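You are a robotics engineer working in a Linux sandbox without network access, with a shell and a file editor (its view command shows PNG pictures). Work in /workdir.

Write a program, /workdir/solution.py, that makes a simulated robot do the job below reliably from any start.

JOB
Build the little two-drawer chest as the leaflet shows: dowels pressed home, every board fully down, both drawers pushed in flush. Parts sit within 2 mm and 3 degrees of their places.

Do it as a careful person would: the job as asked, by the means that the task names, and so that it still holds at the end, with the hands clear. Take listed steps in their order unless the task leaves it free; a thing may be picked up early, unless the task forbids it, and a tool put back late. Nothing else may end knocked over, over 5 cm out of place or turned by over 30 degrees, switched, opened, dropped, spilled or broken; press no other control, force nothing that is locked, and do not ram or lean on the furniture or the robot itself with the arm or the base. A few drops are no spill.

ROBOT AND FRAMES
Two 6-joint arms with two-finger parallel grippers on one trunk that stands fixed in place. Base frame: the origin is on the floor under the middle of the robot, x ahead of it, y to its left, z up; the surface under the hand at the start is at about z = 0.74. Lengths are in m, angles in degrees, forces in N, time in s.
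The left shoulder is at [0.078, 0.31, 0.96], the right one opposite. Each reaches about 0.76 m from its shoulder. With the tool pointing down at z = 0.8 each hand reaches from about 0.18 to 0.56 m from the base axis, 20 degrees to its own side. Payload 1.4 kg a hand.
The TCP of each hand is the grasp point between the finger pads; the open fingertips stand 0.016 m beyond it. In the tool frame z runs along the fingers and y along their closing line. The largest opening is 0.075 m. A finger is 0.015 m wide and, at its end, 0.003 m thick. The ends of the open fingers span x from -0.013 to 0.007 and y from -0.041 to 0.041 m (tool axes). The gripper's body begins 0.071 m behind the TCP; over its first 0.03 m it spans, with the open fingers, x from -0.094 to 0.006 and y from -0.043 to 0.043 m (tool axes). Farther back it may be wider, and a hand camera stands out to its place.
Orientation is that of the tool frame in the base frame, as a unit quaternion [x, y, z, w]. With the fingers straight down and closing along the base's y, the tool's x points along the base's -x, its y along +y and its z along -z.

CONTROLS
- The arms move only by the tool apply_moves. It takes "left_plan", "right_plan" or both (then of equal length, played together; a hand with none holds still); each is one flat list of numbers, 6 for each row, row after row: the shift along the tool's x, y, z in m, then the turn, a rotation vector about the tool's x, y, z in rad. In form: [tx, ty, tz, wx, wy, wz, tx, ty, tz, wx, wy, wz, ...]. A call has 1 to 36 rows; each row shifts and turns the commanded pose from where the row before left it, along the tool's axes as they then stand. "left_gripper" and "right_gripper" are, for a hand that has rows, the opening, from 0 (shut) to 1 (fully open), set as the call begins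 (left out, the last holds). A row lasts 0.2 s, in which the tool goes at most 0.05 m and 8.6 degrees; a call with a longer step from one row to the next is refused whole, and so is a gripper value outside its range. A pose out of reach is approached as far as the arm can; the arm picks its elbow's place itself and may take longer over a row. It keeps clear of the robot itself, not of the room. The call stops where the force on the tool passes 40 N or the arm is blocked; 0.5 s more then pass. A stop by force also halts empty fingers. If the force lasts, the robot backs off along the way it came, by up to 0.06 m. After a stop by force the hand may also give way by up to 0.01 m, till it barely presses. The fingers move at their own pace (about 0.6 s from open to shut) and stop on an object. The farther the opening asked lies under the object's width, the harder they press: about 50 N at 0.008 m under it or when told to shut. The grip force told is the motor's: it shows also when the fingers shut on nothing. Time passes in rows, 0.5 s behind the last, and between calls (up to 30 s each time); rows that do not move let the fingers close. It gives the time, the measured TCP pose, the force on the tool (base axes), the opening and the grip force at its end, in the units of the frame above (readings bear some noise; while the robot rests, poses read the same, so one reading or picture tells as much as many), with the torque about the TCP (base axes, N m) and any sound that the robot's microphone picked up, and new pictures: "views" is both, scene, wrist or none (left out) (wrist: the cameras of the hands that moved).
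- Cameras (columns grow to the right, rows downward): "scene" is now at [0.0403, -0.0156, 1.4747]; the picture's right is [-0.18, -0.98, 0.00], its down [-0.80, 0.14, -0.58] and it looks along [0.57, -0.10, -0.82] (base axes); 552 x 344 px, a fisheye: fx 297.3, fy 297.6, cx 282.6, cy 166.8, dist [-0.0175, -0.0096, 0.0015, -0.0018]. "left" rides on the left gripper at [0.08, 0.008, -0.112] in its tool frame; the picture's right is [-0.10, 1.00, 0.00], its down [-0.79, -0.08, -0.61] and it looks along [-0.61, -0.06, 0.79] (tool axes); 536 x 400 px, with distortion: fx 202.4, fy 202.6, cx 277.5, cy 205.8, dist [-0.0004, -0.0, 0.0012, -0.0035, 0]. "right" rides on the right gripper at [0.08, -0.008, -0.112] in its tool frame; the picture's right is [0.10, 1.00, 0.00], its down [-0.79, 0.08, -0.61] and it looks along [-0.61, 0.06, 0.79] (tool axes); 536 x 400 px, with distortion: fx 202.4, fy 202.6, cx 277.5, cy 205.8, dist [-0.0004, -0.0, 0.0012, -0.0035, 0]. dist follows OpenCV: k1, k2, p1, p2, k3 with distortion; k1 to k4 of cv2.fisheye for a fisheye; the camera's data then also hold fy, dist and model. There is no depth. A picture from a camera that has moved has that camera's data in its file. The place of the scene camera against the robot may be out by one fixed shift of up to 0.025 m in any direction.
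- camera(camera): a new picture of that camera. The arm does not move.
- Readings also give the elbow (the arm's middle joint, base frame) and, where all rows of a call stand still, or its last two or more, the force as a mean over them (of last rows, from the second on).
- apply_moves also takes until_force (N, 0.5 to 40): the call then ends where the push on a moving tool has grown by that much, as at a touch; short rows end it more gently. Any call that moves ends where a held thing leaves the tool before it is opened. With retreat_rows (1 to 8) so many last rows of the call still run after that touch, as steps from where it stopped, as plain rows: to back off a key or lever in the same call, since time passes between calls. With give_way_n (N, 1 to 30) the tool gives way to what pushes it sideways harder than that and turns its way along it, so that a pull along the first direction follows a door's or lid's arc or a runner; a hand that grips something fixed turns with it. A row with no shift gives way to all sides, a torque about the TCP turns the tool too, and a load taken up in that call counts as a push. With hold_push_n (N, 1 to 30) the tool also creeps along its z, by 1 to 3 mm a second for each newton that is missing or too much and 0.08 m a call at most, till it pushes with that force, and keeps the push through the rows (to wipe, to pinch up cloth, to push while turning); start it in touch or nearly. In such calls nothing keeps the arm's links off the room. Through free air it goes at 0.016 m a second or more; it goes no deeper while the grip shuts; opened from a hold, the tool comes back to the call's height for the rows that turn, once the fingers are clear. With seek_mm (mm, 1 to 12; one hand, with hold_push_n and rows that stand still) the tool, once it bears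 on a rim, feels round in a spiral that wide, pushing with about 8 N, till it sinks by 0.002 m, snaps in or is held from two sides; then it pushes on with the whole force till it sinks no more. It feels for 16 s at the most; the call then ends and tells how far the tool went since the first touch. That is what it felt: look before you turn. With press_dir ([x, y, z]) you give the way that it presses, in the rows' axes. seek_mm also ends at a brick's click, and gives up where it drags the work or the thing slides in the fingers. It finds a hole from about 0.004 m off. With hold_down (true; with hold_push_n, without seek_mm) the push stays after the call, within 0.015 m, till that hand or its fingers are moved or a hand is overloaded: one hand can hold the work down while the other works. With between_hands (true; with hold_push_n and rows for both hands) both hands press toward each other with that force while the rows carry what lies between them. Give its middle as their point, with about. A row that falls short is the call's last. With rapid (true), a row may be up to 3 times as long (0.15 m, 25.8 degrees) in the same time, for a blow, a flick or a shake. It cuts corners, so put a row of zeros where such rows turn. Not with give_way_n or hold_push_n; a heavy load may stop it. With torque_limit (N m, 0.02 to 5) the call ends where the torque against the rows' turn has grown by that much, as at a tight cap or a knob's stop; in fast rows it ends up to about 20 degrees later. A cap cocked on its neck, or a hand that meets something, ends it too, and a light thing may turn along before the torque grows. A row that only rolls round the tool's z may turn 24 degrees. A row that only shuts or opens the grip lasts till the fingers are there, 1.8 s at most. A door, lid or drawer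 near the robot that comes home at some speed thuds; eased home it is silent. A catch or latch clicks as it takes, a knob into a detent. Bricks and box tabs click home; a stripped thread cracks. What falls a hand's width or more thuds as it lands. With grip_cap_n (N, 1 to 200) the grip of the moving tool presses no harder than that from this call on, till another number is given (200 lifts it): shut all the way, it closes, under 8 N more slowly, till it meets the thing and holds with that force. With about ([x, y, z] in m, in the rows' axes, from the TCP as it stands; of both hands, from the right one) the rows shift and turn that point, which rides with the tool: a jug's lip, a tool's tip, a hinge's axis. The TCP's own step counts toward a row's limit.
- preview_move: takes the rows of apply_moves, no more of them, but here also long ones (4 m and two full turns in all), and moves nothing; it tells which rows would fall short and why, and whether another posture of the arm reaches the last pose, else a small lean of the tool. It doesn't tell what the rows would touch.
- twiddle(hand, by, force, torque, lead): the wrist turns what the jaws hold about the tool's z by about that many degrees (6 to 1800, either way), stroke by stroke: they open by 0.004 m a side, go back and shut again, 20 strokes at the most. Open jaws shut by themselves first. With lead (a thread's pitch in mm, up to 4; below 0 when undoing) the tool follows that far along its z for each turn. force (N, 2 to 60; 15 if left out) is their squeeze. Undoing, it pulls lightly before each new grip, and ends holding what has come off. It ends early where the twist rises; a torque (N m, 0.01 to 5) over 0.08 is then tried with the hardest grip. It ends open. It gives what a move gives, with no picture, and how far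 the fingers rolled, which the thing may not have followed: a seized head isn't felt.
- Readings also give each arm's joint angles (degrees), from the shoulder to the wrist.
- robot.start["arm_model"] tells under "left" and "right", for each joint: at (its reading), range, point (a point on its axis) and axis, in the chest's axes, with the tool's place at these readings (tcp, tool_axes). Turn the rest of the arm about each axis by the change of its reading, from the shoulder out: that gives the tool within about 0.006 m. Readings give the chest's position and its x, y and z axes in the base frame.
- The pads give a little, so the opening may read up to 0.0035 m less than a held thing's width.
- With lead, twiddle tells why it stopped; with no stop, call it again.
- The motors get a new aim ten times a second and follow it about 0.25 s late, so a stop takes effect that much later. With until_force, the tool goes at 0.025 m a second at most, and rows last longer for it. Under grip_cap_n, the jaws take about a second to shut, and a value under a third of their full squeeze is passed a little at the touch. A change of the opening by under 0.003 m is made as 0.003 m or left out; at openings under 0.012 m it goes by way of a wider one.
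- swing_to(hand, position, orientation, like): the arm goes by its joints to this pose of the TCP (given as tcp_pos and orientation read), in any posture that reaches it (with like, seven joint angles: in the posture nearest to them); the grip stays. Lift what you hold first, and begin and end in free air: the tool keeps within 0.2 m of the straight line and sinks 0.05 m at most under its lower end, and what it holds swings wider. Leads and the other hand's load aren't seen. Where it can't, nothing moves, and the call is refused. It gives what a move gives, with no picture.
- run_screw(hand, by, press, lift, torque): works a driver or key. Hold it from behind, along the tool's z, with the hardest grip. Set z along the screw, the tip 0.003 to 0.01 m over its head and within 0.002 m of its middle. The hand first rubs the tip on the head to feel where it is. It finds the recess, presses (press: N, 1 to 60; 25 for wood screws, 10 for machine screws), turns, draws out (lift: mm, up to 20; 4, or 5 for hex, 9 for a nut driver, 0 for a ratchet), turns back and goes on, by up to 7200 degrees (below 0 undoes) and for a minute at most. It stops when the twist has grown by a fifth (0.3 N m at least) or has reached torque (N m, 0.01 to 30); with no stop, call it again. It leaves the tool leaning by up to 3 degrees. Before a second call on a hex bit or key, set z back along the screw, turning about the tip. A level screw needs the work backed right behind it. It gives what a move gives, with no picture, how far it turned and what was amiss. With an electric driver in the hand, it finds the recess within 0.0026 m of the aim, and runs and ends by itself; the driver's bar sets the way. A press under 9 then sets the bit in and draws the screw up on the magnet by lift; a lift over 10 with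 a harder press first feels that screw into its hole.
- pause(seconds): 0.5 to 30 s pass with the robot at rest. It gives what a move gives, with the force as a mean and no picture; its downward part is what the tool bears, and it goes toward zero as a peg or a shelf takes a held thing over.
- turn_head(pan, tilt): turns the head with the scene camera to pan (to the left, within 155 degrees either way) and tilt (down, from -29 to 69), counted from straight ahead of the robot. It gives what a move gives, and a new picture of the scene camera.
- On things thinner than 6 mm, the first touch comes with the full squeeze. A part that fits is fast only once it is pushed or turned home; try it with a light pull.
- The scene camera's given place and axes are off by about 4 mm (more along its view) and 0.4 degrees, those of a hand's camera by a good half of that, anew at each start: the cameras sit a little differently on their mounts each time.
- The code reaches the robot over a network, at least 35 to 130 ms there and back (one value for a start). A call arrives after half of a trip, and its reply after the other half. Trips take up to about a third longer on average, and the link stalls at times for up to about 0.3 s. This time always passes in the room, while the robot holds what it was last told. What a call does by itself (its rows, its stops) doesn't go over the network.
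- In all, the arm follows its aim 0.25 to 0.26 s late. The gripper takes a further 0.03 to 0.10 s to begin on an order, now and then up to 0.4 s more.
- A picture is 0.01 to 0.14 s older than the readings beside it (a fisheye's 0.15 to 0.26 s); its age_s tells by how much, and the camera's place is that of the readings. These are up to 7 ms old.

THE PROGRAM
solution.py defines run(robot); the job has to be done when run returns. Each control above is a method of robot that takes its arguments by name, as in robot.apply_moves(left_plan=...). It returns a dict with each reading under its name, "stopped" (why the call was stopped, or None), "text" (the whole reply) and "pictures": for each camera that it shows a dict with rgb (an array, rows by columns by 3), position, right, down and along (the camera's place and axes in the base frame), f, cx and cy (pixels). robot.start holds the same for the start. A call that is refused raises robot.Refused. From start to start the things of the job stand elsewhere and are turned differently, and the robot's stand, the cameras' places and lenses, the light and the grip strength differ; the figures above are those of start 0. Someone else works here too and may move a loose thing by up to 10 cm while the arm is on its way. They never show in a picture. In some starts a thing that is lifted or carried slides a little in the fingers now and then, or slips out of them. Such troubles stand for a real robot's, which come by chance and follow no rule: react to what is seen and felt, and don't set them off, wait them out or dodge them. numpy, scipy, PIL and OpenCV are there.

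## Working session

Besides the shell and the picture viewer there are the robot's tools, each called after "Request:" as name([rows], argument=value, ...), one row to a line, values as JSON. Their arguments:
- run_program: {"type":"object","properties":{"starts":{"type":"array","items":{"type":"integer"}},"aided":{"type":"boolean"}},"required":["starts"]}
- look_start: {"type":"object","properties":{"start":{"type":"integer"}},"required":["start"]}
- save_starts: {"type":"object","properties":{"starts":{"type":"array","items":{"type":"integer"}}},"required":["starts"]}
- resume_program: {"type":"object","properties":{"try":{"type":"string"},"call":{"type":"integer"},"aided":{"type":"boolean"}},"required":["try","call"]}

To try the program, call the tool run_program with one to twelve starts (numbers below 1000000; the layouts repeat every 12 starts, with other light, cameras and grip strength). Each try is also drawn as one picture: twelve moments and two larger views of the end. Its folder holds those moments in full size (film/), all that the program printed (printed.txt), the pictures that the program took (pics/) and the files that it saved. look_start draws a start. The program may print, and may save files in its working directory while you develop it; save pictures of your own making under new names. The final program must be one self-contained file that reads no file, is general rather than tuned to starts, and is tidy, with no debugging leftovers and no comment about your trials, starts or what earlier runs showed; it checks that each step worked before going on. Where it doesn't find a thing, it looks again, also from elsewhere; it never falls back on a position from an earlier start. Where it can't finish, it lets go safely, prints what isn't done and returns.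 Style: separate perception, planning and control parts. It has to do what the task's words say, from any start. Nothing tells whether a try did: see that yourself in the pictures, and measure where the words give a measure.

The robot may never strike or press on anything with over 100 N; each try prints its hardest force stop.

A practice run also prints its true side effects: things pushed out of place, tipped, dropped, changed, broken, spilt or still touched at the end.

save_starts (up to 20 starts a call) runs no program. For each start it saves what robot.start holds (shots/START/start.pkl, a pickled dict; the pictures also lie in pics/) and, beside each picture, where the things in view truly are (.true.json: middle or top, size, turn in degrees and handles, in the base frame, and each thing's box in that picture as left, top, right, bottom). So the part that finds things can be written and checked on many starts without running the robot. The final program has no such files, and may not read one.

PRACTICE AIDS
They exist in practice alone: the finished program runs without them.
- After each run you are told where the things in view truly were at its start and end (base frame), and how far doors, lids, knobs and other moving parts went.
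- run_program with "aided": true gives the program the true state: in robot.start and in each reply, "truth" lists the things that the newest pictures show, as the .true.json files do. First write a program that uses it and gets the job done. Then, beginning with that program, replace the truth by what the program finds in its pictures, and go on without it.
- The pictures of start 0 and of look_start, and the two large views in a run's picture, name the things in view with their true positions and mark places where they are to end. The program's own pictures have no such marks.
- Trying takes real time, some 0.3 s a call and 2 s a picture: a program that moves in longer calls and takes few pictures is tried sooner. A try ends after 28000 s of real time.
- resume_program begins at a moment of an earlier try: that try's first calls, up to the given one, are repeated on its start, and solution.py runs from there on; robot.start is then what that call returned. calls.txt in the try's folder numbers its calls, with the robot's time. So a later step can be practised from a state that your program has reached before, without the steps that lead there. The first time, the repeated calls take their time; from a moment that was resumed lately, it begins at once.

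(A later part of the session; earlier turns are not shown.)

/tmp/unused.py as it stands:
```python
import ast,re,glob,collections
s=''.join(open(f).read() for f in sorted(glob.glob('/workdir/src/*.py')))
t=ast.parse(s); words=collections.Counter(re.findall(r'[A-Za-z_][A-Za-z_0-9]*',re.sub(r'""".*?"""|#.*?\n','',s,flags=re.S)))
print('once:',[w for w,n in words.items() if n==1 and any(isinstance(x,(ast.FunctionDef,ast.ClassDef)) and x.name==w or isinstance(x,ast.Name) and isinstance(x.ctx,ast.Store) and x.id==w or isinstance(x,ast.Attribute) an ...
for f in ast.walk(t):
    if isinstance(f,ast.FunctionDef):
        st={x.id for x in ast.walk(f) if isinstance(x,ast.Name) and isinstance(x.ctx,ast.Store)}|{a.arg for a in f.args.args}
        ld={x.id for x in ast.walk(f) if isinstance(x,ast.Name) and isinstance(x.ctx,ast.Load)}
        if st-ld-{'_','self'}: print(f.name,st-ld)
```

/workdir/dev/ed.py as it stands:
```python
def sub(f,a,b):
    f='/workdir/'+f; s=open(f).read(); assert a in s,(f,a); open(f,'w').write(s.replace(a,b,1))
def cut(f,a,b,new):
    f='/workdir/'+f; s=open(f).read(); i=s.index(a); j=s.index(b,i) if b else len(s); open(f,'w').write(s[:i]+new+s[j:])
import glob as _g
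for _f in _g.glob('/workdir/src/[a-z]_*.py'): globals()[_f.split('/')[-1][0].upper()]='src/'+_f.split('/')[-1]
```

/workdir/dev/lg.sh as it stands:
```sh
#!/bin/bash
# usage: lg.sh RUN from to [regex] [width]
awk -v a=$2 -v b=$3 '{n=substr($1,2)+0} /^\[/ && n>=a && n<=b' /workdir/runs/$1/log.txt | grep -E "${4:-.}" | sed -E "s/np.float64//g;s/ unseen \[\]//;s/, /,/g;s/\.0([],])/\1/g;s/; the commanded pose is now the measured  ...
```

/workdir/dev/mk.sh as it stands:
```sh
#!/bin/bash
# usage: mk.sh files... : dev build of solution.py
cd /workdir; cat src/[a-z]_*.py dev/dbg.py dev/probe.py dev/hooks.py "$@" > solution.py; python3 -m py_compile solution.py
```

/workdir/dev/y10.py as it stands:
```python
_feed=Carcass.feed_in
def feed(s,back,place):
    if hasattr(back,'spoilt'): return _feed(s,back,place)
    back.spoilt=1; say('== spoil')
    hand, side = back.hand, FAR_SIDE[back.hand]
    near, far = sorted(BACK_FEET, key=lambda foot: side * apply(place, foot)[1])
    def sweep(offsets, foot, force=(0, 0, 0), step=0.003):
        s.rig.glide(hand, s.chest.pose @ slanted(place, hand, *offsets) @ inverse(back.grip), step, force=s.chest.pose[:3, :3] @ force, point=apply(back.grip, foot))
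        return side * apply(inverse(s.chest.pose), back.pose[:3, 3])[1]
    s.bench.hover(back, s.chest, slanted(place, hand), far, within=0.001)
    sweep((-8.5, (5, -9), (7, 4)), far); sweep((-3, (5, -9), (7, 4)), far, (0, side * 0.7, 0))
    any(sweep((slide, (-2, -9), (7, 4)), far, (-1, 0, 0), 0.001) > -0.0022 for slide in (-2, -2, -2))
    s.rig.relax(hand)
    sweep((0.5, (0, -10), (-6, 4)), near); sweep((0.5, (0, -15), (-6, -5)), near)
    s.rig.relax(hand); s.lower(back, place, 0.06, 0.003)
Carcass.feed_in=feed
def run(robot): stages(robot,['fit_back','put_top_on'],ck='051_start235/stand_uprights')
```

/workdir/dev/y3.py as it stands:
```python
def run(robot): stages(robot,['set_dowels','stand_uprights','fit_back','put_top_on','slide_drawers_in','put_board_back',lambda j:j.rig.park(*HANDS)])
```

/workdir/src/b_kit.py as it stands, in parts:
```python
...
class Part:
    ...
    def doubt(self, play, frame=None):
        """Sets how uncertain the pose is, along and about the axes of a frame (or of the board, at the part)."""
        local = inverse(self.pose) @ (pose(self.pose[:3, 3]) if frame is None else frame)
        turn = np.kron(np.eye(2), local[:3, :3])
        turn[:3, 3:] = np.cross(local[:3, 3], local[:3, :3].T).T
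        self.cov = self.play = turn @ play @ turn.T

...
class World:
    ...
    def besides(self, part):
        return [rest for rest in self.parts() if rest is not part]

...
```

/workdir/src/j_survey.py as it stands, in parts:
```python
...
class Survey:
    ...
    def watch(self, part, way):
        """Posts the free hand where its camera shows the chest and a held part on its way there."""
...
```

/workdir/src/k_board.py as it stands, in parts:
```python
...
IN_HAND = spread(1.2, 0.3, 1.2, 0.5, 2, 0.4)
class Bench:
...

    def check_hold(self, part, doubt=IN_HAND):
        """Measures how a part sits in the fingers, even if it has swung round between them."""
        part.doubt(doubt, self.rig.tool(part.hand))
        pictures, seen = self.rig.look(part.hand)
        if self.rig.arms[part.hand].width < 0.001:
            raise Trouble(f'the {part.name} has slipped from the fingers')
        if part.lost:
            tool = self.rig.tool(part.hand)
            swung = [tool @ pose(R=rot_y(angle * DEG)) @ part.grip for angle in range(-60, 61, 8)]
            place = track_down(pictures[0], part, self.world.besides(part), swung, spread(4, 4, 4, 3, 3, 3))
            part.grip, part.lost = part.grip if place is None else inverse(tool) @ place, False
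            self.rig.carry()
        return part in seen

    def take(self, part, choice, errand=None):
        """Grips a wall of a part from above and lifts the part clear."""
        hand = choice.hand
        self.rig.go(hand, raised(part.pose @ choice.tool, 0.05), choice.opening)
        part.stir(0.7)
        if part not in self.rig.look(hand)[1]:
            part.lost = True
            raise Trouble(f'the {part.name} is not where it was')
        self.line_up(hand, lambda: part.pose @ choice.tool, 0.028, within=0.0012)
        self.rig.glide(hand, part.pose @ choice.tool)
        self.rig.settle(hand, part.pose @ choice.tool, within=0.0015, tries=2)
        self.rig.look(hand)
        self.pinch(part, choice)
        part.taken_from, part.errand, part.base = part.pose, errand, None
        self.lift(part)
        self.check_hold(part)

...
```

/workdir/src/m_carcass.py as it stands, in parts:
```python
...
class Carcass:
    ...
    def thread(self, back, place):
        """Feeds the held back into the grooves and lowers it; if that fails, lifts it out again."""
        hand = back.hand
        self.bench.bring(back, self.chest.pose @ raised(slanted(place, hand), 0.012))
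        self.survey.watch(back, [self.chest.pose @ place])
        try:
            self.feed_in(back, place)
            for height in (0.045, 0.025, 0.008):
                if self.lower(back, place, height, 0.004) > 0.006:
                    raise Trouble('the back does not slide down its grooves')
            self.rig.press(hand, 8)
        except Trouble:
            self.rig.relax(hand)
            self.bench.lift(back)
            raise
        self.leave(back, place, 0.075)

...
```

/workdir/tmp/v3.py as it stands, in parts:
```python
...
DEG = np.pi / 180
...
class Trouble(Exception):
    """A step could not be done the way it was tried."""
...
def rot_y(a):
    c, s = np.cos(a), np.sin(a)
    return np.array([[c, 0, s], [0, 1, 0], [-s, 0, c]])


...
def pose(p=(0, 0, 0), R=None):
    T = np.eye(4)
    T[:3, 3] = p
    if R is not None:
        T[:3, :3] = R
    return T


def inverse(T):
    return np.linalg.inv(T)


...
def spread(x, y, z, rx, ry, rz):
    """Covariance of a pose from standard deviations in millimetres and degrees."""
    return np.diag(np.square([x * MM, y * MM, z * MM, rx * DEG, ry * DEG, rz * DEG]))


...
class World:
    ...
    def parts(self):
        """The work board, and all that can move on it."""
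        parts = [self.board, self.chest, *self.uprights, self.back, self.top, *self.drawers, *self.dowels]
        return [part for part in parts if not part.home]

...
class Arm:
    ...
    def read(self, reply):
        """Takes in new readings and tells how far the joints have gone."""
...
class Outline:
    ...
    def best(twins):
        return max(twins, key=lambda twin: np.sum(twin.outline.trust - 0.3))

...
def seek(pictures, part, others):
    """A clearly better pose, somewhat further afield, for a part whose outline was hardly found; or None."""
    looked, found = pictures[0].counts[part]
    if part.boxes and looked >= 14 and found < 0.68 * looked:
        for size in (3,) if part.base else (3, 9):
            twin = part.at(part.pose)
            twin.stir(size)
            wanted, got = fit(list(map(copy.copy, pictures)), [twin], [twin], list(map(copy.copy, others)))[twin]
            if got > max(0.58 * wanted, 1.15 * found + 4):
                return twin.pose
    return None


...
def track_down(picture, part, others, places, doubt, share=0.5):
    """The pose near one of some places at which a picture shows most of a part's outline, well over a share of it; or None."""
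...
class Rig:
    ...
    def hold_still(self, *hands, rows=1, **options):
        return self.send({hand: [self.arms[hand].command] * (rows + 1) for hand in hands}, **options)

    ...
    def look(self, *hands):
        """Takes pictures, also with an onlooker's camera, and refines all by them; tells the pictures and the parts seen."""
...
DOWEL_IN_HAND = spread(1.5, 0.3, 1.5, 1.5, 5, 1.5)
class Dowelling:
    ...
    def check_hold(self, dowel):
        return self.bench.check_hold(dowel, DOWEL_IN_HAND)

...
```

```bash
cd /workdir; cat > /tmp/e1.py <<'E'
exec(open('/workdir/dev/ed.py').read())
cut(K,"    def check_hold(self, part","    def take(self, part",'''    def check_hold(self, part, doubt=IN_HAND):
        """Measures how a part sits in the fingers, even if it has swung round between them, as an onlooker shows best."""
        hand, grip = part.hand, part.grip
        part.doubt(doubt, self.rig.tool(hand))
        pictures = self.rig.look(hand)[0]
        if self.rig.arms[hand].width < 0.001:
            raise Trouble(f'the {part.name} has slipped from the fingers')
        looked, found = pictures[0].counts[part]
        if part.lost or part.boxes and len(pictures) > 1 and found < 0.68 * looked:
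            tool = self.rig.tool(hand)
            swung = [tool @ pose(R=rot_y(angle * DEG)) @ grip for angle in range(-60, 61, 6)]
            place = track_down(pictures[-1], part, self.world.besides(part), swung, spread(4, 4, 4, 3, 3, 3))
            if place is not None:
                part.grip = inverse(tool) @ place
                part.doubt(doubt, tool)
                self.rig.look(hand)
            part.lost = False

''')
sub(L,"        return self.bench.check_hold(dowel, DOWEL_IN_HAND)","        self.bench.check_hold(dowel, DOWEL_IN_HAND)")
sub(M,"""        self.survey.watch(back, [self.chest.pose @ place])
""","""        self.survey.watch(back, [self.chest.pose @ place])
        self.bench.check_hold(back)
""")
sub(D,"""            if got > max(0.58 * wanted, 1.15 * found + 4):
""","""            slid = np.linalg.norm((twin.pose - part.pose) @ inverse(part.grip)[:, 3]) if part.hand else 0
            if got > max(0.58 * wanted, 1.15 * found + 4) and slid < 0.03:
""")
E
python3 /tmp/e1.py; awk 'length>130' src/*.py; sed -n 10,62p src/b_kit.py; grep -n "look" dev/mock.py; grep -n "counts" src/*.py
```

```text
class Part:
    """A rigid thing, and where it is.

    Its outline comes from boxes and from round pieces (pins, holes); the bulk lists further
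    boxes that only take up room.  The play is the covariance of the ways in which it can shift.
    A held part has a hand, and a grip: its pose in that tool's frame; if it is only to be set
    down elsewhere, that place is its errand.  A part that has been put on the chest has that
    for its base, until it is found to be home.  A fallen one is to be set upright first.
    """

    def __init__(self, name, boxes=(), rounds=(), bulk=(), at=None, edges=True):
        self.name = name
        self.boxes, self.bulk = ([(np.array(b[0:6:2]) * MM, np.array(b[1:6:2]) * MM, b[6]) for b in group]
                                 for group in (boxes, bulk))
        self.rounds = [(points * MM, colour) for points, colour in rounds]
        self.edges = edges
        self.pose = self.taken_from = np.eye(4) if at is None else at
        self.cov, self.play = spread(0.4, 0.4, 0.2, 0.1, 0.1, 0.2), RESTING
        self.hand = self.grip = self.errand = self.base = None
        self.home = self.lost = self.fallen = False

    def doubt(self, play, frame=None):
        """Sets how uncertain the pose is, along and about the axes of a frame (or of the board, at the part)."""
        local = inverse(self.pose) @ (pose(self.pose[:3, 3]) if frame is None else frame)
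        turn = np.kron(np.eye(2), local[:3, :3])
        turn[:3, 3:] = np.cross(local[:3, 3], local[:3, :3].T).T
        self.cov = self.play = turn @ play @ turn.T

    def stir(self, size):
        """Allows for the part having shifted by so many times its play."""
        self.cov = self.cov + size ** 2 * self.play

    def rest(self, level):
        """Takes the part to stand upright on a level."""
        self.pose, self.fallen = pose([*self.pose[:2, 3], level], rot_z(heading(self.pose))), False
        self.doubt(RESTING)

    def at(self, place):
        """A copy at another pose."""
        twin = copy.copy(self)
        twin.pose = place
        return twin

    def middle(self):
        """The middle of its first box, in its own frame."""
        return np.mean(self.boxes[0][:2], axis=0)

    def shell(self, spacing=0.015):
        """Points all over the part, in its own frame."""
        return np.vstack([surface(lo, hi, spacing) for lo, hi, _ in self.boxes + self.bulk])


48:def m_look(rig,*hands):
61:after_look=lambda *a:None; likeliest=lambda pic,part,*a:part; Survey.check_board=lambda s:say("check_board")
63:Survey.begin=m_begin; Survey.find_dowels=m_find; Survey.update_dowels=lambda *a:None; Rig.look=m_look; wrap(Bench,'grip',before=m_grip)
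src/a_geometry.py:111:    counts = np.maximum(np.ceil((hi - lo) / spacing).astype(int), 1)
src/a_geometry.py:112:    cells = np.stack(np.meshgrid(*(np.arange(n + 1) for n in counts)), axis=-1).reshape(-1, 3)
src/a_geometry.py:113:    return lo + (hi - lo) * cells[np.any((cells == 0) | (cells == counts), axis=1)] / counts
src/d_vision.py:27:        self.cov = self.solids = self.free = self.outline = self.counts = None
src/d_vision.py:348:    counts = fit(pictures, parts, free, blockers)
src/d_vision.py:349:    seen = [part for part, (looked, found) in counts.items() if found >= max(6, 0.5 * looked)]
src/d_vision.py:352:        picture.sound, picture.counts = found.sum() >= max(6, 0.36 * len(found)), counts
src/d_vision.py:380:    looked, found = pictures[0].counts[part]
src/d_vision.py:415:    for part, (looked, found) in pictures[0].counts.items():
src/f_search.py:210:    return bool(seen) and picture.counts[part][1] >= 8
src/f_search.py:220:            looked, found = picture.counts[twin]
src/h_planner.py:384:            # Room that is gained only after more such strokes counts for less.
src/j_survey.py:194:        counts = picture.counts
src/j_survey.py:196:            looked, found = counts.get(dowel, (0, 0))
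src/j_survey.py:207:                # Next to a drawer, wood counts as a dowel only if the drawer itself has been made out.
src/j_survey.py:209:                             for drawer, (looked, found) in counts.items() if drawer in self.world.drawers)
src/k_board.py:40:        looked, found = pictures[0].counts[part]
```

```bash
cd /workdir; cat > /tmp/e1.py <<'E'
exec(open('/workdir/dev/ed.py').read())
sub(K,"""        looked, found = pictures[0].counts[part]
        if part.lost or""","""        looked, found = pictures[0].counts[part]
        if part.lost or""")
sub(K,"""                part.grip = inverse(tool) @ place
""","""                part.pose, part.grip = place, inverse(tool) @ place
""")
E
python3 /tmp/e1.py; sed -n 44,62p dev/mock.py; grep -n "MISHAPS =" src/*.py
```

```text
        if 'dowel' in t['name'] and not t.get('given'):
            t['given']=1; T=pose(t['centre'],rot_z((t['yaw']+90)*DEG)@rot_y(np.pi/2*(t['tilt']>45))); table=t['foot_top_z'][0]<0.747
            T[2,3]=0.744 if table else 0.753 if t['tilt']>45 else T[2,3]
            sv.world.dowels.append(make_dowel(inverse(sv.cal.board() if table else r.B)@T))
def m_look(rig,*hands):
    rig.hold_still(*hands); return [None],rig.world.parts()
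def m_grip(b,hand,*widths): 
    P.robot.shut=widths[0]-0.001
    if len(widths)==2 and abs(P.robot.dowel.pose[:3,2]@b.rig.tool(hand)[:3,1])>0.9: P.robot.shut=0.028
wrap(Dowelling,'clamp',before=lambda s,h,d:setattr(P.robot,'dowel',d))
def m_nudged(dw,r,d,push):
    d.pose=shifted(d.pose,0.55*(push.end-push.tool)[:3,3]); say('stroke',mm((push.end-push.tool)[:3,3]),'tilt',round(np.arccos(-push.tool[2,2])/DEG),(dw.plan.cal.joints(push.hand,push.tool)/DEG).round())
    if d not in dw.world.dowels: dw.world.dowels.append(d)
wrap(Dowelling,'nudge',m_nudged); wrap(Carcass,'mount',before=lambda s,p,g,pegs:setattr(P.robot,'sink',pegs-0.008))
wrap(Carcass,'thread',before=lambda s,*a:setattr(P.robot,'sink',0.008))
wrap(Carcass,'misfit',before=lambda s,p,g,*a:setattr(p,'pose',s.chest.pose@g))
wrap(Dowelling,'bear_down',lambda s,r,d,st,f:setattr(s.rig,'snaps',s.rig.snaps+((st-s.rig.tool(d.hand))[2,3]>0.005)))
after_look=lambda *a:None; likeliest=lambda pic,part,*a:part; Survey.check_board=lambda s:say("check_board")
_course=Rig.course; Rig.course=lambda s,h,g,force=0,**k:_course(s,h,g,**k)
src/a_geometry.py:27:MISHAPS = (Trouble, ValueError, LookupError, cv2.error)
```

```bash
cd /workdir; python3 - <<'E'
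exec(open('/workdir/dev/ed.py').read())
sub('dev/mock.py',"    rig.hold_still(*hands); return [None],rig.world.parts()","    rig.hold_still(*hands); import types; return [types.SimpleNamespace(counts={p:(30,30) for p in rig.world.parts()})],rig.world.parts()")
E
dev/mk.sh dev/y10.py
```

```text
(no output)
```

Request:
resume_program(try="051_start235", call=838, aided=true)

```text
start 235: the program ran to its end; ended at 1815 s after 81 calls; force stops 0; side effects: none; picture: runs/053_start235/film.png
truly, at the start (base frame, m): chest plinth middle [0.571, 0.168, 0.757], turned -89.0 degrees; chest side middle [0.482, 0.446, 0.791], turned -89.0 degrees; chest partition middle [0.477, 0.352, 0.791], turned -89.0 degrees; chest side middle [0.483, 0.399, 0.791], turned -89.0 degrees; hardboard back middle [0.482, 0.489, 0.786], turned 1.0 degrees; chest top middle [0.386, 0.166, 0.794], turned -89.0 degrees; trinket drawer middle [0.404, -0.114, 0.785], turned -89.0 degrees; trinket drawer middle [0.607, -0.119, 0.785], turned -146.0 degrees; fluted dowel middle [0.395, -0.045, 0.753], turned 62.0 degrees; fluted dowel middle [0.483, 0.054, 0.753], turned 76.0 degrees; fluted dowel middle [0.436, 0.008, 0.753], turned -91.0 degrees; fluted dowel middle [0.678, 0.117, 0.744], turned 14.0 degrees; fluted dowel middle [0.416, -0.034, 0.753], turned 76.0 degrees; blue work board middle [0.486, 0.167, 0.757], turned -89.0 degrees; folded teal t-shirt middle [0.51, -0.383, 0.771], turned -89.0 degrees; folded teal t-shirt middle [0.518, -0.378, 0.75], turned -91.0 degrees
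truly, at the end (base frame, m): chest plinth middle [0.453, 0.168, 0.757], turned -89.0 degrees; chest side middle [0.452, 0.295, 0.808], turned -89.0 degrees; chest partition middle [0.447, 0.168, 0.808], turned -89.0 degrees; chest side middle [0.454, 0.04, 0.808], turned -90.0 degrees; chest top middle [0.453, 0.167, 0.862], turned -89.0 degrees; trinket drawer middle [0.241, -0.159, 0.785], turned -89.0 degrees; trinket drawer middle [0.488, -0.119, 0.785], turned -146.0 degrees; blue work board middle [0.367, 0.167, 0.757], turned -90.0 degrees; folded teal t-shirt middle [0.51, -0.383, 0.771], turned -89.0 degrees; folded teal t-shirt middle [0.518, -0.378, 0.75], turned -91.0 degrees; purple t-shirt middle [0.529, 0.658, 0.773], its own corners (two of the hem, then the upper outer ends) [[0.551, 0.601, 0.741], [0.504, 0.651, 0.741], [0.539, 0.763, 0.744], [0.565, 0.686, 0.741]], the middle of its top edge [0.559, 0.67, 0.802], 18% lying open
fit_back 880 1739; put_top_on 919 1814; calls 919 t 1814.5 cpu 7
```

```bash
cd /workdir; dev/lg.sh 053_start235 848 920 '.' 170 | grep -v settle | head -70
```

```text
849 look l [(168,176)] ('held',(31,28),[13.4,-0.2,73.3],[0.21,0,-0.98])
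849 vantage r back 1.0 [83.1,-208.6,158.2]
851 look l [(172,176),(213,224)] ('held',(68,65),[13.5,-0.1,72.2],[0.21,0,-0.98])
852 look l [(171,176),(213,224)] ('held',(68,65),[13.5,-0.1,72.1],[0.21,0,-0.98])
852 == spoil
860 look l [(168,179),(211,226)] ('held',(70,63),[13.6,-0.1,72],[0.21,0,-0.98])
860 hover back ([62.2,9.5,102],[2.6,-2.4,89.7]) ([148,9,138],181,3) q [-4,40,65,71,8,-96]
861 glide back [[3.3,-114.9,-10],[4.6,133.7,3.6]] [1,0,1]
862 glide back [[2.7,-122.4,-9.6],[6.2,126.2,3.4]] [3,1,-1]
863 glide back [[-3.3,-124.5,-6.9],[4.9,124.1,3.7]] [0,0,0]
865 glide back [[-1,-124,-13.1],[-2.8,124.6,0.6]] [5,0,1]
866 glide back [[1.6,-124.1,-15.1],[-1.9,124.6,-2.9]] [4,1,1]
868 glide back [[1.1,-122.5,-16.5],[1.3,126.4,-15]] [-6,-1,0]
868 lower back 60.0 stays -0.4 ([58.2,1.9,76.3],[0.2,-0.3,90]) [-6,-1,0]
869 glide back [[0.2,-124.4,-30.9],[0.5,124.6,-31.4]] [0,0,2]
869 lower back 45.0 stays -0.8 ([57.3,0.1,60.9],[-0.1,0.1,89.9]) [0,0,2]
870 glide back [[-0.6,-124.6,-50.9],[0.4,124.4,-51.1]] [-1,0,1]
870 lower back 25.0 stays -0.7 ([56.9,-0.1,41],[0,0.1,89.8]) [-1,0,1]
871 glide back [[-0.2,-124.4,-68.1],[0.5,124.6,-68.4]] [0,1,1]
871 lower back 8.0 stays -0.9 ([57.1,0.1,23.7],[-0.1,0,89.8]) [0,1,1]
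872 press l (8,) None [-4,1,7] [141.5,24.1,69.3] [([141.4,-1.8,17.8],[-0.7,0.8,89.9])]
875 fingers l 14.2 14.3 tip [141.6,24.4,69.9]
877 look l [(179,198),(193,203)]
877 vantage l back 1.7 [-19.5,-61.5,166]
877 vantage r back 1.8 [-73.7,-11.5,195.9]
880 look l [(212,230)]
880 == misfit back 0.0 ([56.7,0,17],[0.2,0.2,90]) ([142,2,54],181,0) chest ([85.5,0.6,0.3],[-0,-0.1,0.3]) ([86,1,8],1,0)
880 == join back ([56.7,0,17],[0.2,0.2,90]) ([142,2,54],181,0) ([85.5,0.6,0.3],[-0,-0.1,0.3]) ([86,1,8],1,0)
880 checkpoint fit_back
880 == take top ([-98.2,28.6,24.9],[-0,-0.2,-0.2]) ([-98,27,45],0,0) left -0.2 [61.5,3.3,35.7] [ 0.   -0.21 -0.98]
882 look l [(156,163)]
884 look l [(155,158)]
888 look l [(160,168)]
889 fingers l 0.0 11.8 tip [-37.1,28.7,45.4]
891 look l [(153,158)] ('held',(38,37),[3.3,-61.4,36.2],[-0.2,-0,-0.98])
893 look l [(67,71)] ('held',(35,34),[3.5,-61.3,36.1],[-0.2,-0,-0.98])
893 vantage r top 1.0 [-118.9,-147.6,180.5]
895 look l [(58,62),(184,194)] ('held',(83,82),[4.3,-61.2,35.8],[-0.2,-0.01,-0.98])
899 look l [(71,79),(155,157)] ('held',(82,81),[4.3,-61.3,35.9],[-0.2,-0,-0.98])
904 look l [(75,80),(157,159)] ('held',(84,82),[4.4,-61.4,36],[-0.2,-0,-0.98])
904 hover top ([-0.4,0.1,102.7],[0.1,-0,0.1]) ([86,2,123],1,0) q [-17,45,61,68,12,70]
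905 lower top 4.7 stays 1.1 ([0,-0.2,97.7],[-0,-0.1,0.1]) [2,0,-3]
906 lower top 5.5 stays 0.6 ([0.4,0.2,97.9],[0.1,0.2,0.2]) [-6,1,-5]
907 lower top 5.7 stays 2.6 ([1.7,1.2,100.2],[-0.2,0.2,0.1]) [4,-2,-3]
908 lower top 8.0 stays -1.4 ([0.7,1.5,98.5],[-0.3,-0.3,-0]) [6,-2,-4]
909 lower top 6.3 stays -0.8 ([-0,0.3,97.4],[-0.2,-0.9,-0.2]) [7,-2,-4]
910 lower top 1.2 stays 3.4 ([0.7,-0.8,96.5],[-0.1,-0.4,0]) [-5,1,-6]
911 press l (12,) None [-1,0,8] [146.7,-1.1,111] [([85.4,-1.1,90.1],[-0.2,-0.5,0])]
914 fingers l 23.8 23.9 tip [146.9,-0.5,112]
916 look l [(73,76),(147,164)]
916 vantage l top 1.2 [-17.6,207.5,192.6]
916 vantage r top 1.2 [-83.1,-59.1,259]
919 look l [(130,137)]
919 == misfit top 0.4 ([0.1,-0.7,92.3],[0,-0,-0]) ([86,0,113],1,0) chest ([85.4,-0,-0],[-0.2,-0,-0.1]) ([86,1,8],1,0)
919 == join top ([0.1,-0.7,92.3],[0,-0,-0]) ([86,0,113],1,0) ([85.4,-0,-0],[-0.2,-0,-0.1]) ([86,1,8],1,0)
919 checkpoint put_top_on
```

```bash
cd /workdir; python3 - <<'E'
exec(open('/workdir/dev/ed.py').read())
cut('dev/y10.py',"    sweep((0.5, (0, -10), (-6, 4)), near)","Carcass.feed_in=feed","""    sweep((0.5, (0, -10), (-9, 4)), near); sweep((0.5, (0, -15), (-9, -5)), near); sweep((0.5, (0, -30), (-9, -27)), near); sweep((0.5, (0, -45), (-9, -42)), near)
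    raise Trouble('spoilt')
""")
sub('dev/y10.py',"['fit_back','put_top_on']","['fit_back']")
E
dev/mk.sh dev/y10.py
```

```text
(no output)
```

Request:
resume_program(try="051_start235", call=838, aided=true)

```text
start 235: the program ran to its end; ended at 1900 s after 123 calls; force stops 0; side effects: none; picture: runs/054_start235/film.png
truly, at the start (base frame, m): chest plinth middle [0.571, 0.168, 0.757], turned -89.0 degrees; chest side middle [0.482, 0.446, 0.791], turned -89.0 degrees; chest partition middle [0.477, 0.352, 0.791], turned -89.0 degrees; chest side middle [0.483, 0.399, 0.791], turned -89.0 degrees; hardboard back middle [0.482, 0.489, 0.786], turned 1.0 degrees; chest top middle [0.386, 0.166, 0.794], turned -89.0 degrees; trinket drawer middle [0.404, -0.114, 0.785], turned -89.0 degrees; trinket drawer middle [0.607, -0.119, 0.785], turned -146.0 degrees; fluted dowel middle [0.395, -0.045, 0.753], turned 62.0 degrees; fluted dowel middle [0.483, 0.054, 0.753], turned 76.0 degrees; fluted dowel middle [0.436, 0.008, 0.753], turned -91.0 degrees; fluted dowel middle [0.678, 0.117, 0.744], turned 14.0 degrees; fluted dowel middle [0.416, -0.034, 0.753], turned 76.0 degrees; blue work board middle [0.486, 0.167, 0.757], turned -89.0 degrees; folded teal t-shirt middle [0.51, -0.383, 0.771], turned -89.0 degrees; folded teal t-shirt middle [0.518, -0.378, 0.75], turned -91.0 degrees
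truly, at the end (base frame, m): chest plinth middle [0.453, 0.168, 0.757], turned -89.0 degrees; chest side middle [0.451, 0.296, 0.808], turned -89.0 degrees; chest partition middle [0.446, 0.168, 0.808], turned -89.0 degrees; chest side middle [0.454, 0.041, 0.808], turned -90.0 degrees; hardboard back middle [0.509, 0.17, 0.803], turned -89.0 degrees; chest top middle [0.269, 0.194, 0.794], turned -90.0 degrees; trinket drawer middle [0.241, -0.159, 0.785], turned -89.0 degrees; trinket drawer middle [0.488, -0.119, 0.785], turned -146.0 degrees; blue work board middle [0.367, 0.167, 0.757], turned -90.0 degrees; folded teal t-shirt middle [0.51, -0.383, 0.771], turned -89.0 degrees; folded teal t-shirt middle [0.518, -0.378, 0.75], turned -91.0 degrees; chest leaflet middle [0.841, 0.059, 0.873], turned -84.0 degrees
Trying again: stopped in row 6 (left hand): the held thing left the tool
Trying again: spoilt
Trying again: the back has not found its grooves
fit_back 961 1900; calls 961 t 1900.0 cpu 9
```

```bash
cd /workdir; dev/lg.sh 054_start235 852 990 '.' 170 | grep -v "settle\|glide" | head -70
```

```text
853 == relocate ['back']
856 look l [(197,208)]
858 == scene [0.9,-2.2]
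858 == relocated [('drawer',([-179.7,-325.8,0.1],[-0.1,-0.1,0.4])),('drawer',([91.4,-246.5,0.1],[-0.1,-0.1,-56.3])),('top',([-98.5,28.1,24.8],[-0.1,-0.2,-0.1]))]
858 == take back ([6.9,322.3,-0.1],[0.2,0.1,-0.4]) ([5,322,37],90,0) left -1.6 [-30.5,0,70] [ 0.34  0.   -0.94]
860 look l [(138,149)]
862 look l [(131,141)]
864 look l [(127,144)]
865 fingers l 0.0 2.2 tip [-18,322.2,54.5]
867 look l [(130,142)] ('held',(31,26),[-4.4,0.1,76],[-0.36,-0,-0.93])
869 look l [(200,206)] ('held',(32,30),[-7.1,-0.2,75.4],[-0.32,0,-0.95])
869 vantage r back 1.1 [-4.9,-173.1,227.8]
871 look l [(199,206),(160,168)] ('held',(62,58),[-5.8,-0.2,74.7],[-0.34,0,-0.94])
872 look l [(199,206),(157,167)] ('held',(62,58),[-5.7,-0.2,74.4],[-0.34,0,-0.94])
872 == spoil
877 look l [(204,215),(155,165)] ('held',(59,56),[-5.8,-0.2,74.5],[-0.34,0,-0.94])
877 hover back ([63.4,8.9,102],[2.5,2.3,-90.5]) ([149,8,138],0,3) q [-12,42,59,72,16,76]
885 TROUBLE spoilt
888 == recover 
893 look l [(167,207)] unseen [('back',(34,15))] ('held',(34,15),[-5.8,-0.2,74.5],[-0.34,0,-0.94])
893 vantage r back 1.1 [-35.4,-197.3,224.8]
895   stray back (59,23) [0.5,23.6,-6.4] 17.9
895 look l [(181,201),(180,185)] ('held',(60,58),[17.2,0.1,70.5],[-0.64,0,-0.77])
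896 look l [(181,202),(180,186)] ('held',(61,59),[16.9,-0.1,70.6],[-0.63,0,-0.77])
904 look l [(177,187),(175,181)] ('held',(61,59),[17.2,-0.1,70.6],[-0.63,0,-0.77])
907 look l [(178,188),(172,182)] ('held',(62,58),[17.1,-0.2,70.5],[-0.63,0,-0.77])
907 hover back ([62.4,7.3,101.5],[2,2.3,-90.3]) ([148,7,138],0,3) q [-4,40,66,68,36,82]
919 lower back 60.0 stays 1.1 ([55.6,0,77.7],[-0.4,0.5,-89.6]) [-3,-1,4]
920 look l [(153,163),(143,161)] ('held',(47,43),[26.6,-0.3,67.8],[-0.73,0,-0.68])
920 TROUBLE the back has not found its grooves
922 == recover 
927 look l [(169,178)] ('held',(35,35),[26.4,-0.1,66.1],[-0.74,0,-0.67])
927 vantage r back 1.1 [-24.4,-165.5,189.8]
929 look l [(165,173),(159,174)] ('held',(81,77),[26.5,-0.1,66.4],[-0.74,0,-0.67])
930 look l [(164,173),(162,174)] ('held',(81,79),[26.5,-0.1,66.5],[-0.74,0,-0.67])
937 look l [(170,174),(158,167)] ('held',(74,72),[26.5,-0.1,66.4],[-0.74,0,-0.67])
937 hover back ([63.2,9.1,101.9],[2.5,2.5,-90.4]) ([149,8,138],0,3) q [-1,40,68,67,45,86]
948 lower back 60.0 stays -4.1 ([56.4,3,72.5],[0.2,0.5,-89.9]) [1,0,1]
949 look l [(155,177),(130,139)] ('held',(48,47),[27.1,-0,66.1],[-0.75,0,-0.66])
950 lower back 45.0 stays -0.9 ([57.2,0.9,60.7],[0.1,0.1,-90.1]) [-1,-1,1]
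951 lower back 25.0 stays -1.9 ([56.7,0.2,39.7],[-0.2,-0,-90.2]) [-4,-2,1]
952 lower back 8.0 stays -0.7 ([56.8,0.4,23.9],[-0.1,-0.1,-89.9]) [0,0,0]
953 press l (8,) None [0,2,10] [141.1,18.3,70.3] [([141.4,-2.3,17.2],[-0.7,-0.8,-89.8])]
956 fingers l 14.2 13.9 tip [141.2,18.5,71.6]
958 look l [(187,200),(124,131)]
958 vantage l back 1.7 [-58.2,-98.4,155.8]
958 vantage r back 1.7 [-74.7,-18.6,181.1]
961 look l [(192,209)]
961 == misfit back 0.4 ([56.8,-0,17.3],[0.1,-0,-90.1]) ([142,3,54],1,0) chest ([85.3,0.6,0.3],[0.1,-0.2,0.3]) ([86,1,8],1,0)
961 == join back ([56.8,-0,17.3],[0.1,-0,-90.1]) ([142,3,54],1,0) ([85.3,0.6,0.3],[0.1,-0.2,0.3]) ([86,1,8],1,0)
961 checkpoint fit_back
```

```bash
cd /workdir; dev/mk.sh dev/y3.py; timeout 200 python3 dev/mock.py 3 2>&1 | tail -3 | cut -c1-300; cat src/*.py > solution.py; cp solution.py tmp/v3.py; python3 -m py_compile solution.py; python3 /tmp/unused.py; awk 'length>130' solution.py; head -40 solution.py
```

```text
AttributeError: 'types.SimpleNamespace' object has no attribute 'project'

calls 548 t 894.7999999999942 cpu 17
once: ['__add__', '__bool__']
"""Builds the two-drawer chest of the leaflet with a two-armed robot.

The work is described in the frame of the blue work board (x away from the robot, y to the
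left, z up from the board's face).  The parts of the program are: geometry and kit, arm model,
perception, planning, control, and the steps of the job.
"""
import contextlib
import copy
import functools
import itertools

import cv2
import numpy as np
from scipy.spatial.transform import Rotation

MM = 0.001
DEG = np.pi / 180
HANDS = ('left', 'right')
UP = np.array([0, 0, 1.0])


class Trouble(Exception):
    """A step could not be done the way it was tried."""


# A step also fails if a computation in it finds nothing to work on.
MISHAPS = (Trouble, ValueError, LookupError, cv2.error)


# ======================================================================================
# Geometry
# ======================================================================================

def rot_x(a):
    c, s = np.cos(a), np.sin(a)
    return np.array([[1, 0, 0], [0, c, -s], [0, s, c]])


def rot_y(a):
    c, s = np.cos(a), np.sin(a)
```

```bash
cd /workdir; cat src/n_drawers.py; dev/mk.sh dev/y3.py; timeout 200 python3 dev/mock.py 3 2>&1 | tail -12 | cut -c1-200; cp tmp/v3.py solution.py
```

```text
# ======================================================================================
# The job: the drawers
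# ======================================================================================

CHEST_FRONT, BAY_Y, BAY_HALF = -0.0675, 0.06375, 0.0557
DRAWER_REAR = (0.1165, 0, 0.03)
DRAWER_EDGES = np.array([[0, side * BAY_HALF, 0.045] for side in (-1, 1)])
IN_BAY = spread(3, 0.8, 0.2, 0.1, 0.1, 0.7)


def flush(bay):
    return pose((CHEST_FRONT, bay, PLINTH_TOP * MM))


class Drawers:
    """Slides the drawers into the chest and pushes them flush."""

    def __init__(self, bench):
        self.bench, self.survey, self.rig, self.world, self.plan = bench, bench.survey, bench.rig, bench.world, bench.plan
        self.chest, self.empty, self.bay, self.pushes = self.world.chest, [-BAY_Y, BAY_Y], None, 0
        self.sunken = {}

    def way_in(self, bay):
        """A drawer's places, in the chest's frame, on its way over the rail in front and into a bay.

        It goes in askew, with one corner first, and steps aside until that meets the wall; then the other corner is clear.
        Each row has, in millimetres and degrees: the rear's depth and sidestep, the skew, the front's height and the dip.
        """
        rail, side = (RAILS[1] * MM - self.chest.pose[0, 3] - CHEST_FRONT + DRAWER_REAR[0]) / MM, np.sign(bay)
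        way = [(-11, -3, 5, 30.3, 2.5), (-0.5, -3, 5, 30.3, 2.5), (-0.5, 4.5, 5, 30.3, 2.5), (12, 2, 4.5, 30.3, 2.5),
               (30, 0, 0.5, 29.5, 2.5), (rail + 11, 0, 0, 28, 2.5), (rail + 19, 0, 0, 18.5, 0.5), (85, 0, 0, 17.5, 0)]
        return np.array([pose((CHEST_FRONT + depth * MM, bay + side * aside * MM, z * MM), rot_z(-side * skew * DEG))
                         @ pose((-DRAWER_REAR[0], 0, 0), rot_y(dip * DEG)) for depth, aside, skew, z, dip in way])

    def advance(self):
        """Does the next thing toward one more drawer in its bay."""
        drawers = [drawer for drawer in self.world.drawers if not drawer.home and drawer not in self.sunken]
        drawer = next((drawer for drawer in drawers if drawer.hand or drawer.base), None)
        if drawer is None:
            self.take_next(drawers)
        elif drawer.hand:
            self.slide_in(drawer)
        else:
            self.close(drawer)

    def take_next(self, drawers):
        if not drawers:
            self.survey.relocate()
            raise Trouble('a drawer is missing')
        goals = {bay: self.chest.pose @ self.way_in(bay)[[0, -1]] for bay in self.empty}

        def worth(pair):
            drawer, bay = pair
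            direct = self.plan.either(FRONT_GRIPS, [drawer.pose, *goals[bay]], [drawer]).score
            return max(direct, self.plan.either(DRAWER_GRIPS, [drawer.pose], [drawer]).score / 3 - 5)

        drawer, self.bay = max(itertools.product(drawers, self.empty), key=worth)
        self.bench.fetch(drawer, FRONT_GRIPS, goals[self.bay], DRAWER_GRIPS, drawer_places(0.03, np.arange(-90, 91, 30) * DEG))

    def depth(self, drawer):
        return (inverse(self.chest.pose) @ drawer.pose)[0, 3]

    def lead(self, drawer, place):
        """Moves a held drawer toward a place, and tells how far it stays behind."""
        self.rig.glide(drawer.hand, self.chest.pose @ place @ inverse(drawer.grip), 0.004, point=apply(drawer.grip, DRAWER_REAR))
        return place[0, 3] - self.depth(drawer)

    def back_out(self, drawer, way):
        """Takes a held drawer back along its way in, if it is on that way."""
        if np.linalg.norm((inverse(self.chest.pose) @ drawer.pose - flush(self.bay))[1:3, 3]) < 0.025:
            for place in [*way[::-1], shifted(way[0], (-0.015, 0, 0))]:
                if place[0, 3] < self.depth(drawer) - 0.002:
                    self.lead(drawer, place)
            self.chest.stir(1.5)

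    def slide_in(self, drawer):
        hand, chest, way = drawer.hand, self.chest, self.way_in(self.bay)
        self.back_out(drawer, way)
        self.bench.bring(drawer, chest.pose @ shifted(way[0], (-0.008, 0, 0.02)))
        self.survey.watch(drawer, chest.pose @ way[[0, -1]])
        self.bench.hover(drawer, chest, way[0], DRAWER_REAR, chest.pose[:3, 0], 0.001, 0.6 * DEG)
        self.rig.park(other(hand))
        for index, place in enumerate(way[1:]):
            if not any(self.lead(drawer, place) < lag for lag in (0.003, 0.005, 0.008)[:2 + (index > 2)]):
                raise Trouble('the drawer has caught on its way in')
        self.rig.relax(hand)
        self.rig.release(hand, self.rig.arms[hand].width + 0.008)
        drawer.base, drawer.pose = chest, chest.pose @ pose((self.depth(drawer), self.bay, PLINTH_TOP * MM))
        drawer.doubt(IN_BAY)
        self.rig.rise(hand, 0.045)
        self.rig.look(hand)

    def measure(self, drawer):
        """How far the two edges of a drawer stand out of its bay."""
        picture = self.survey.inspect(drawer)
        # The edges of a drawer that has gone in too far are easily taken for those of the bay.
        starts = [drawer.pose @ pose((deeper, 0, 0)) for deeper in (0, 0.0025, 0.0045)]
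        twin = likeliest(picture, drawer, self.world.besides(drawer), starts, spread(1, 0.8, 0.2, 0.1, 0.1, 0.4))
        if self.depth(twin) > CHEST_FRONT + 0.0023:
            drawer.pose = twin.pose
        return CHEST_FRONT - apply(inverse(self.chest.pose) @ drawer.pose, DRAWER_EDGES)[:, 0]

    def close(self, drawer):
        """Pushes on a drawer unless it is flush; one that has gone in too far is left for later, and drawn out again then."""
        self.bay = self.sunken.get(drawer, self.bay)
        proud = self.measure(drawer)
        if proud.mean() > (0.0009 if self.pushes < 2 else 0.0014):
            self.pushes += 1
            return self.push(drawer, proud)
        if proud.mean() > -0.0012:
            self.chest.join(drawer, flush(self.bay))
        elif drawer in self.sunken:
            return self.pull(drawer)
        else:
            self.sunken[drawer] = self.bay
        self.empty, self.pushes = [bay for bay in self.empty if bay != self.bay], 0
        return None

    def push(self, drawer, proud):
        """Pushes on the drawer's edge that stands out most, until the fingers meet the board beside it."""
        chest, out = self.chest, proud.max()
        places = [chest.pose @ pose((-gap, 0, 0)) for gap in (0.008, out + 0.01)]
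        choices = [self.plan.either(front_touches(point), places, [drawer]) for point in apply(flush(self.bay), DRAWER_EDGES)]
        choice = choices[np.argmax([choice.score for choice in choices] + 2000 * proud)]
        if not choice:
            raise Trouble('no hand can push the drawer')
        hand, ahead = choice.hand, chest.pose[:3, 0]
        self.rig.go(hand, chest.pose @ shifted(choice.tool, (-out - 0.015, 0, 0.01)), 0.0)
        self.bench.line_up(hand, lambda: chest.pose @ choice.tool, out + 0.008, way=-ahead, within=0.0012)
        tool = chest.pose @ choice.tool
        if out > 0.008:
            self.rig.glide(hand, shifted(tool, -0.005 * ahead), 0.004)
            self.rig.settle(hand, shifted(tool, -0.004 * ahead), within=0.0012, tries=2, way=ahead)
        self.rig.glide(hand, tool, 0.002, force=3 * ahead)
        self.rig.relax(hand)
        self.rig.glide(hand, shifted(tool, (-0.025, 0, 0.02)))
        drawer.pose = chest.pose @ flush(self.bay)
        drawer.doubt(IN_BAY)
        chest.stir(1)

    def pull(self, drawer):
        """Draws a drawer that has gone in too far out again by its knob."""
        choice = self.plan.either(KNOB_GRIPS, [drawer.pose, shifted(drawer.pose, (-0.012, 0, 0))], [drawer])
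        if not choice:
            raise Trouble('no hand can pull the drawer')
        hand, back = choice.hand, -0.012 * self.chest.pose[:3, 0]
        self.rig.go(hand, raised(drawer.pose @ choice.tool, 0.035), choice.opening)
        self.bench.line_up(hand, lambda: drawer.pose @ choice.tool, 0.02, within=0.0012)
        self.rig.glide(hand, drawer.pose @ choice.tool)
        self.bench.grip(hand, choice.width)
        self.rig.glide(hand, shifted(drawer.pose @ choice.tool, back), 0.003)
        self.rig.relax(hand)
        self.rig.release(hand, choice.opening)
        drawer.pose = shifted(drawer.pose, back)
        drawer.doubt(IN_BAY)
        self.rig.rise(hand, 0.035)
layout 3: FAILED set_dowels  in stands_out
    pixels, depth = picture.project(apply(dowel.pose, dowel.rounds[0][0]))
                    ^^^^^^^^^^^^^^^
AttributeError: 'types.SimpleNamespace' object has no attribute 'project'

calls 548 t 894.7999999999942 cpu 17
```

```bash
cd /workdir; sed -i 's/^after_look=lambda \*a:None;/stands_out=lambda *a:True; after_look=lambda *a:None;/' dev/mock.py; dev/mk.sh dev/y3.py; timeout 200 python3 dev/mock.py 3 2>&1 | tail -4 | cut -c1-250; cp tmp/v3.py solution.py
```

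```text
layout 3: set_dowels 674 1103; stand_uprights 872 1429; fit_back 934 1539; put_top_on 986 1628; slide_drawers_in 1154 1914; put_board_back 1188 1975; <lambda> 1190 1982; calls 1190 t 1982.0000000000005 cpu 54
```

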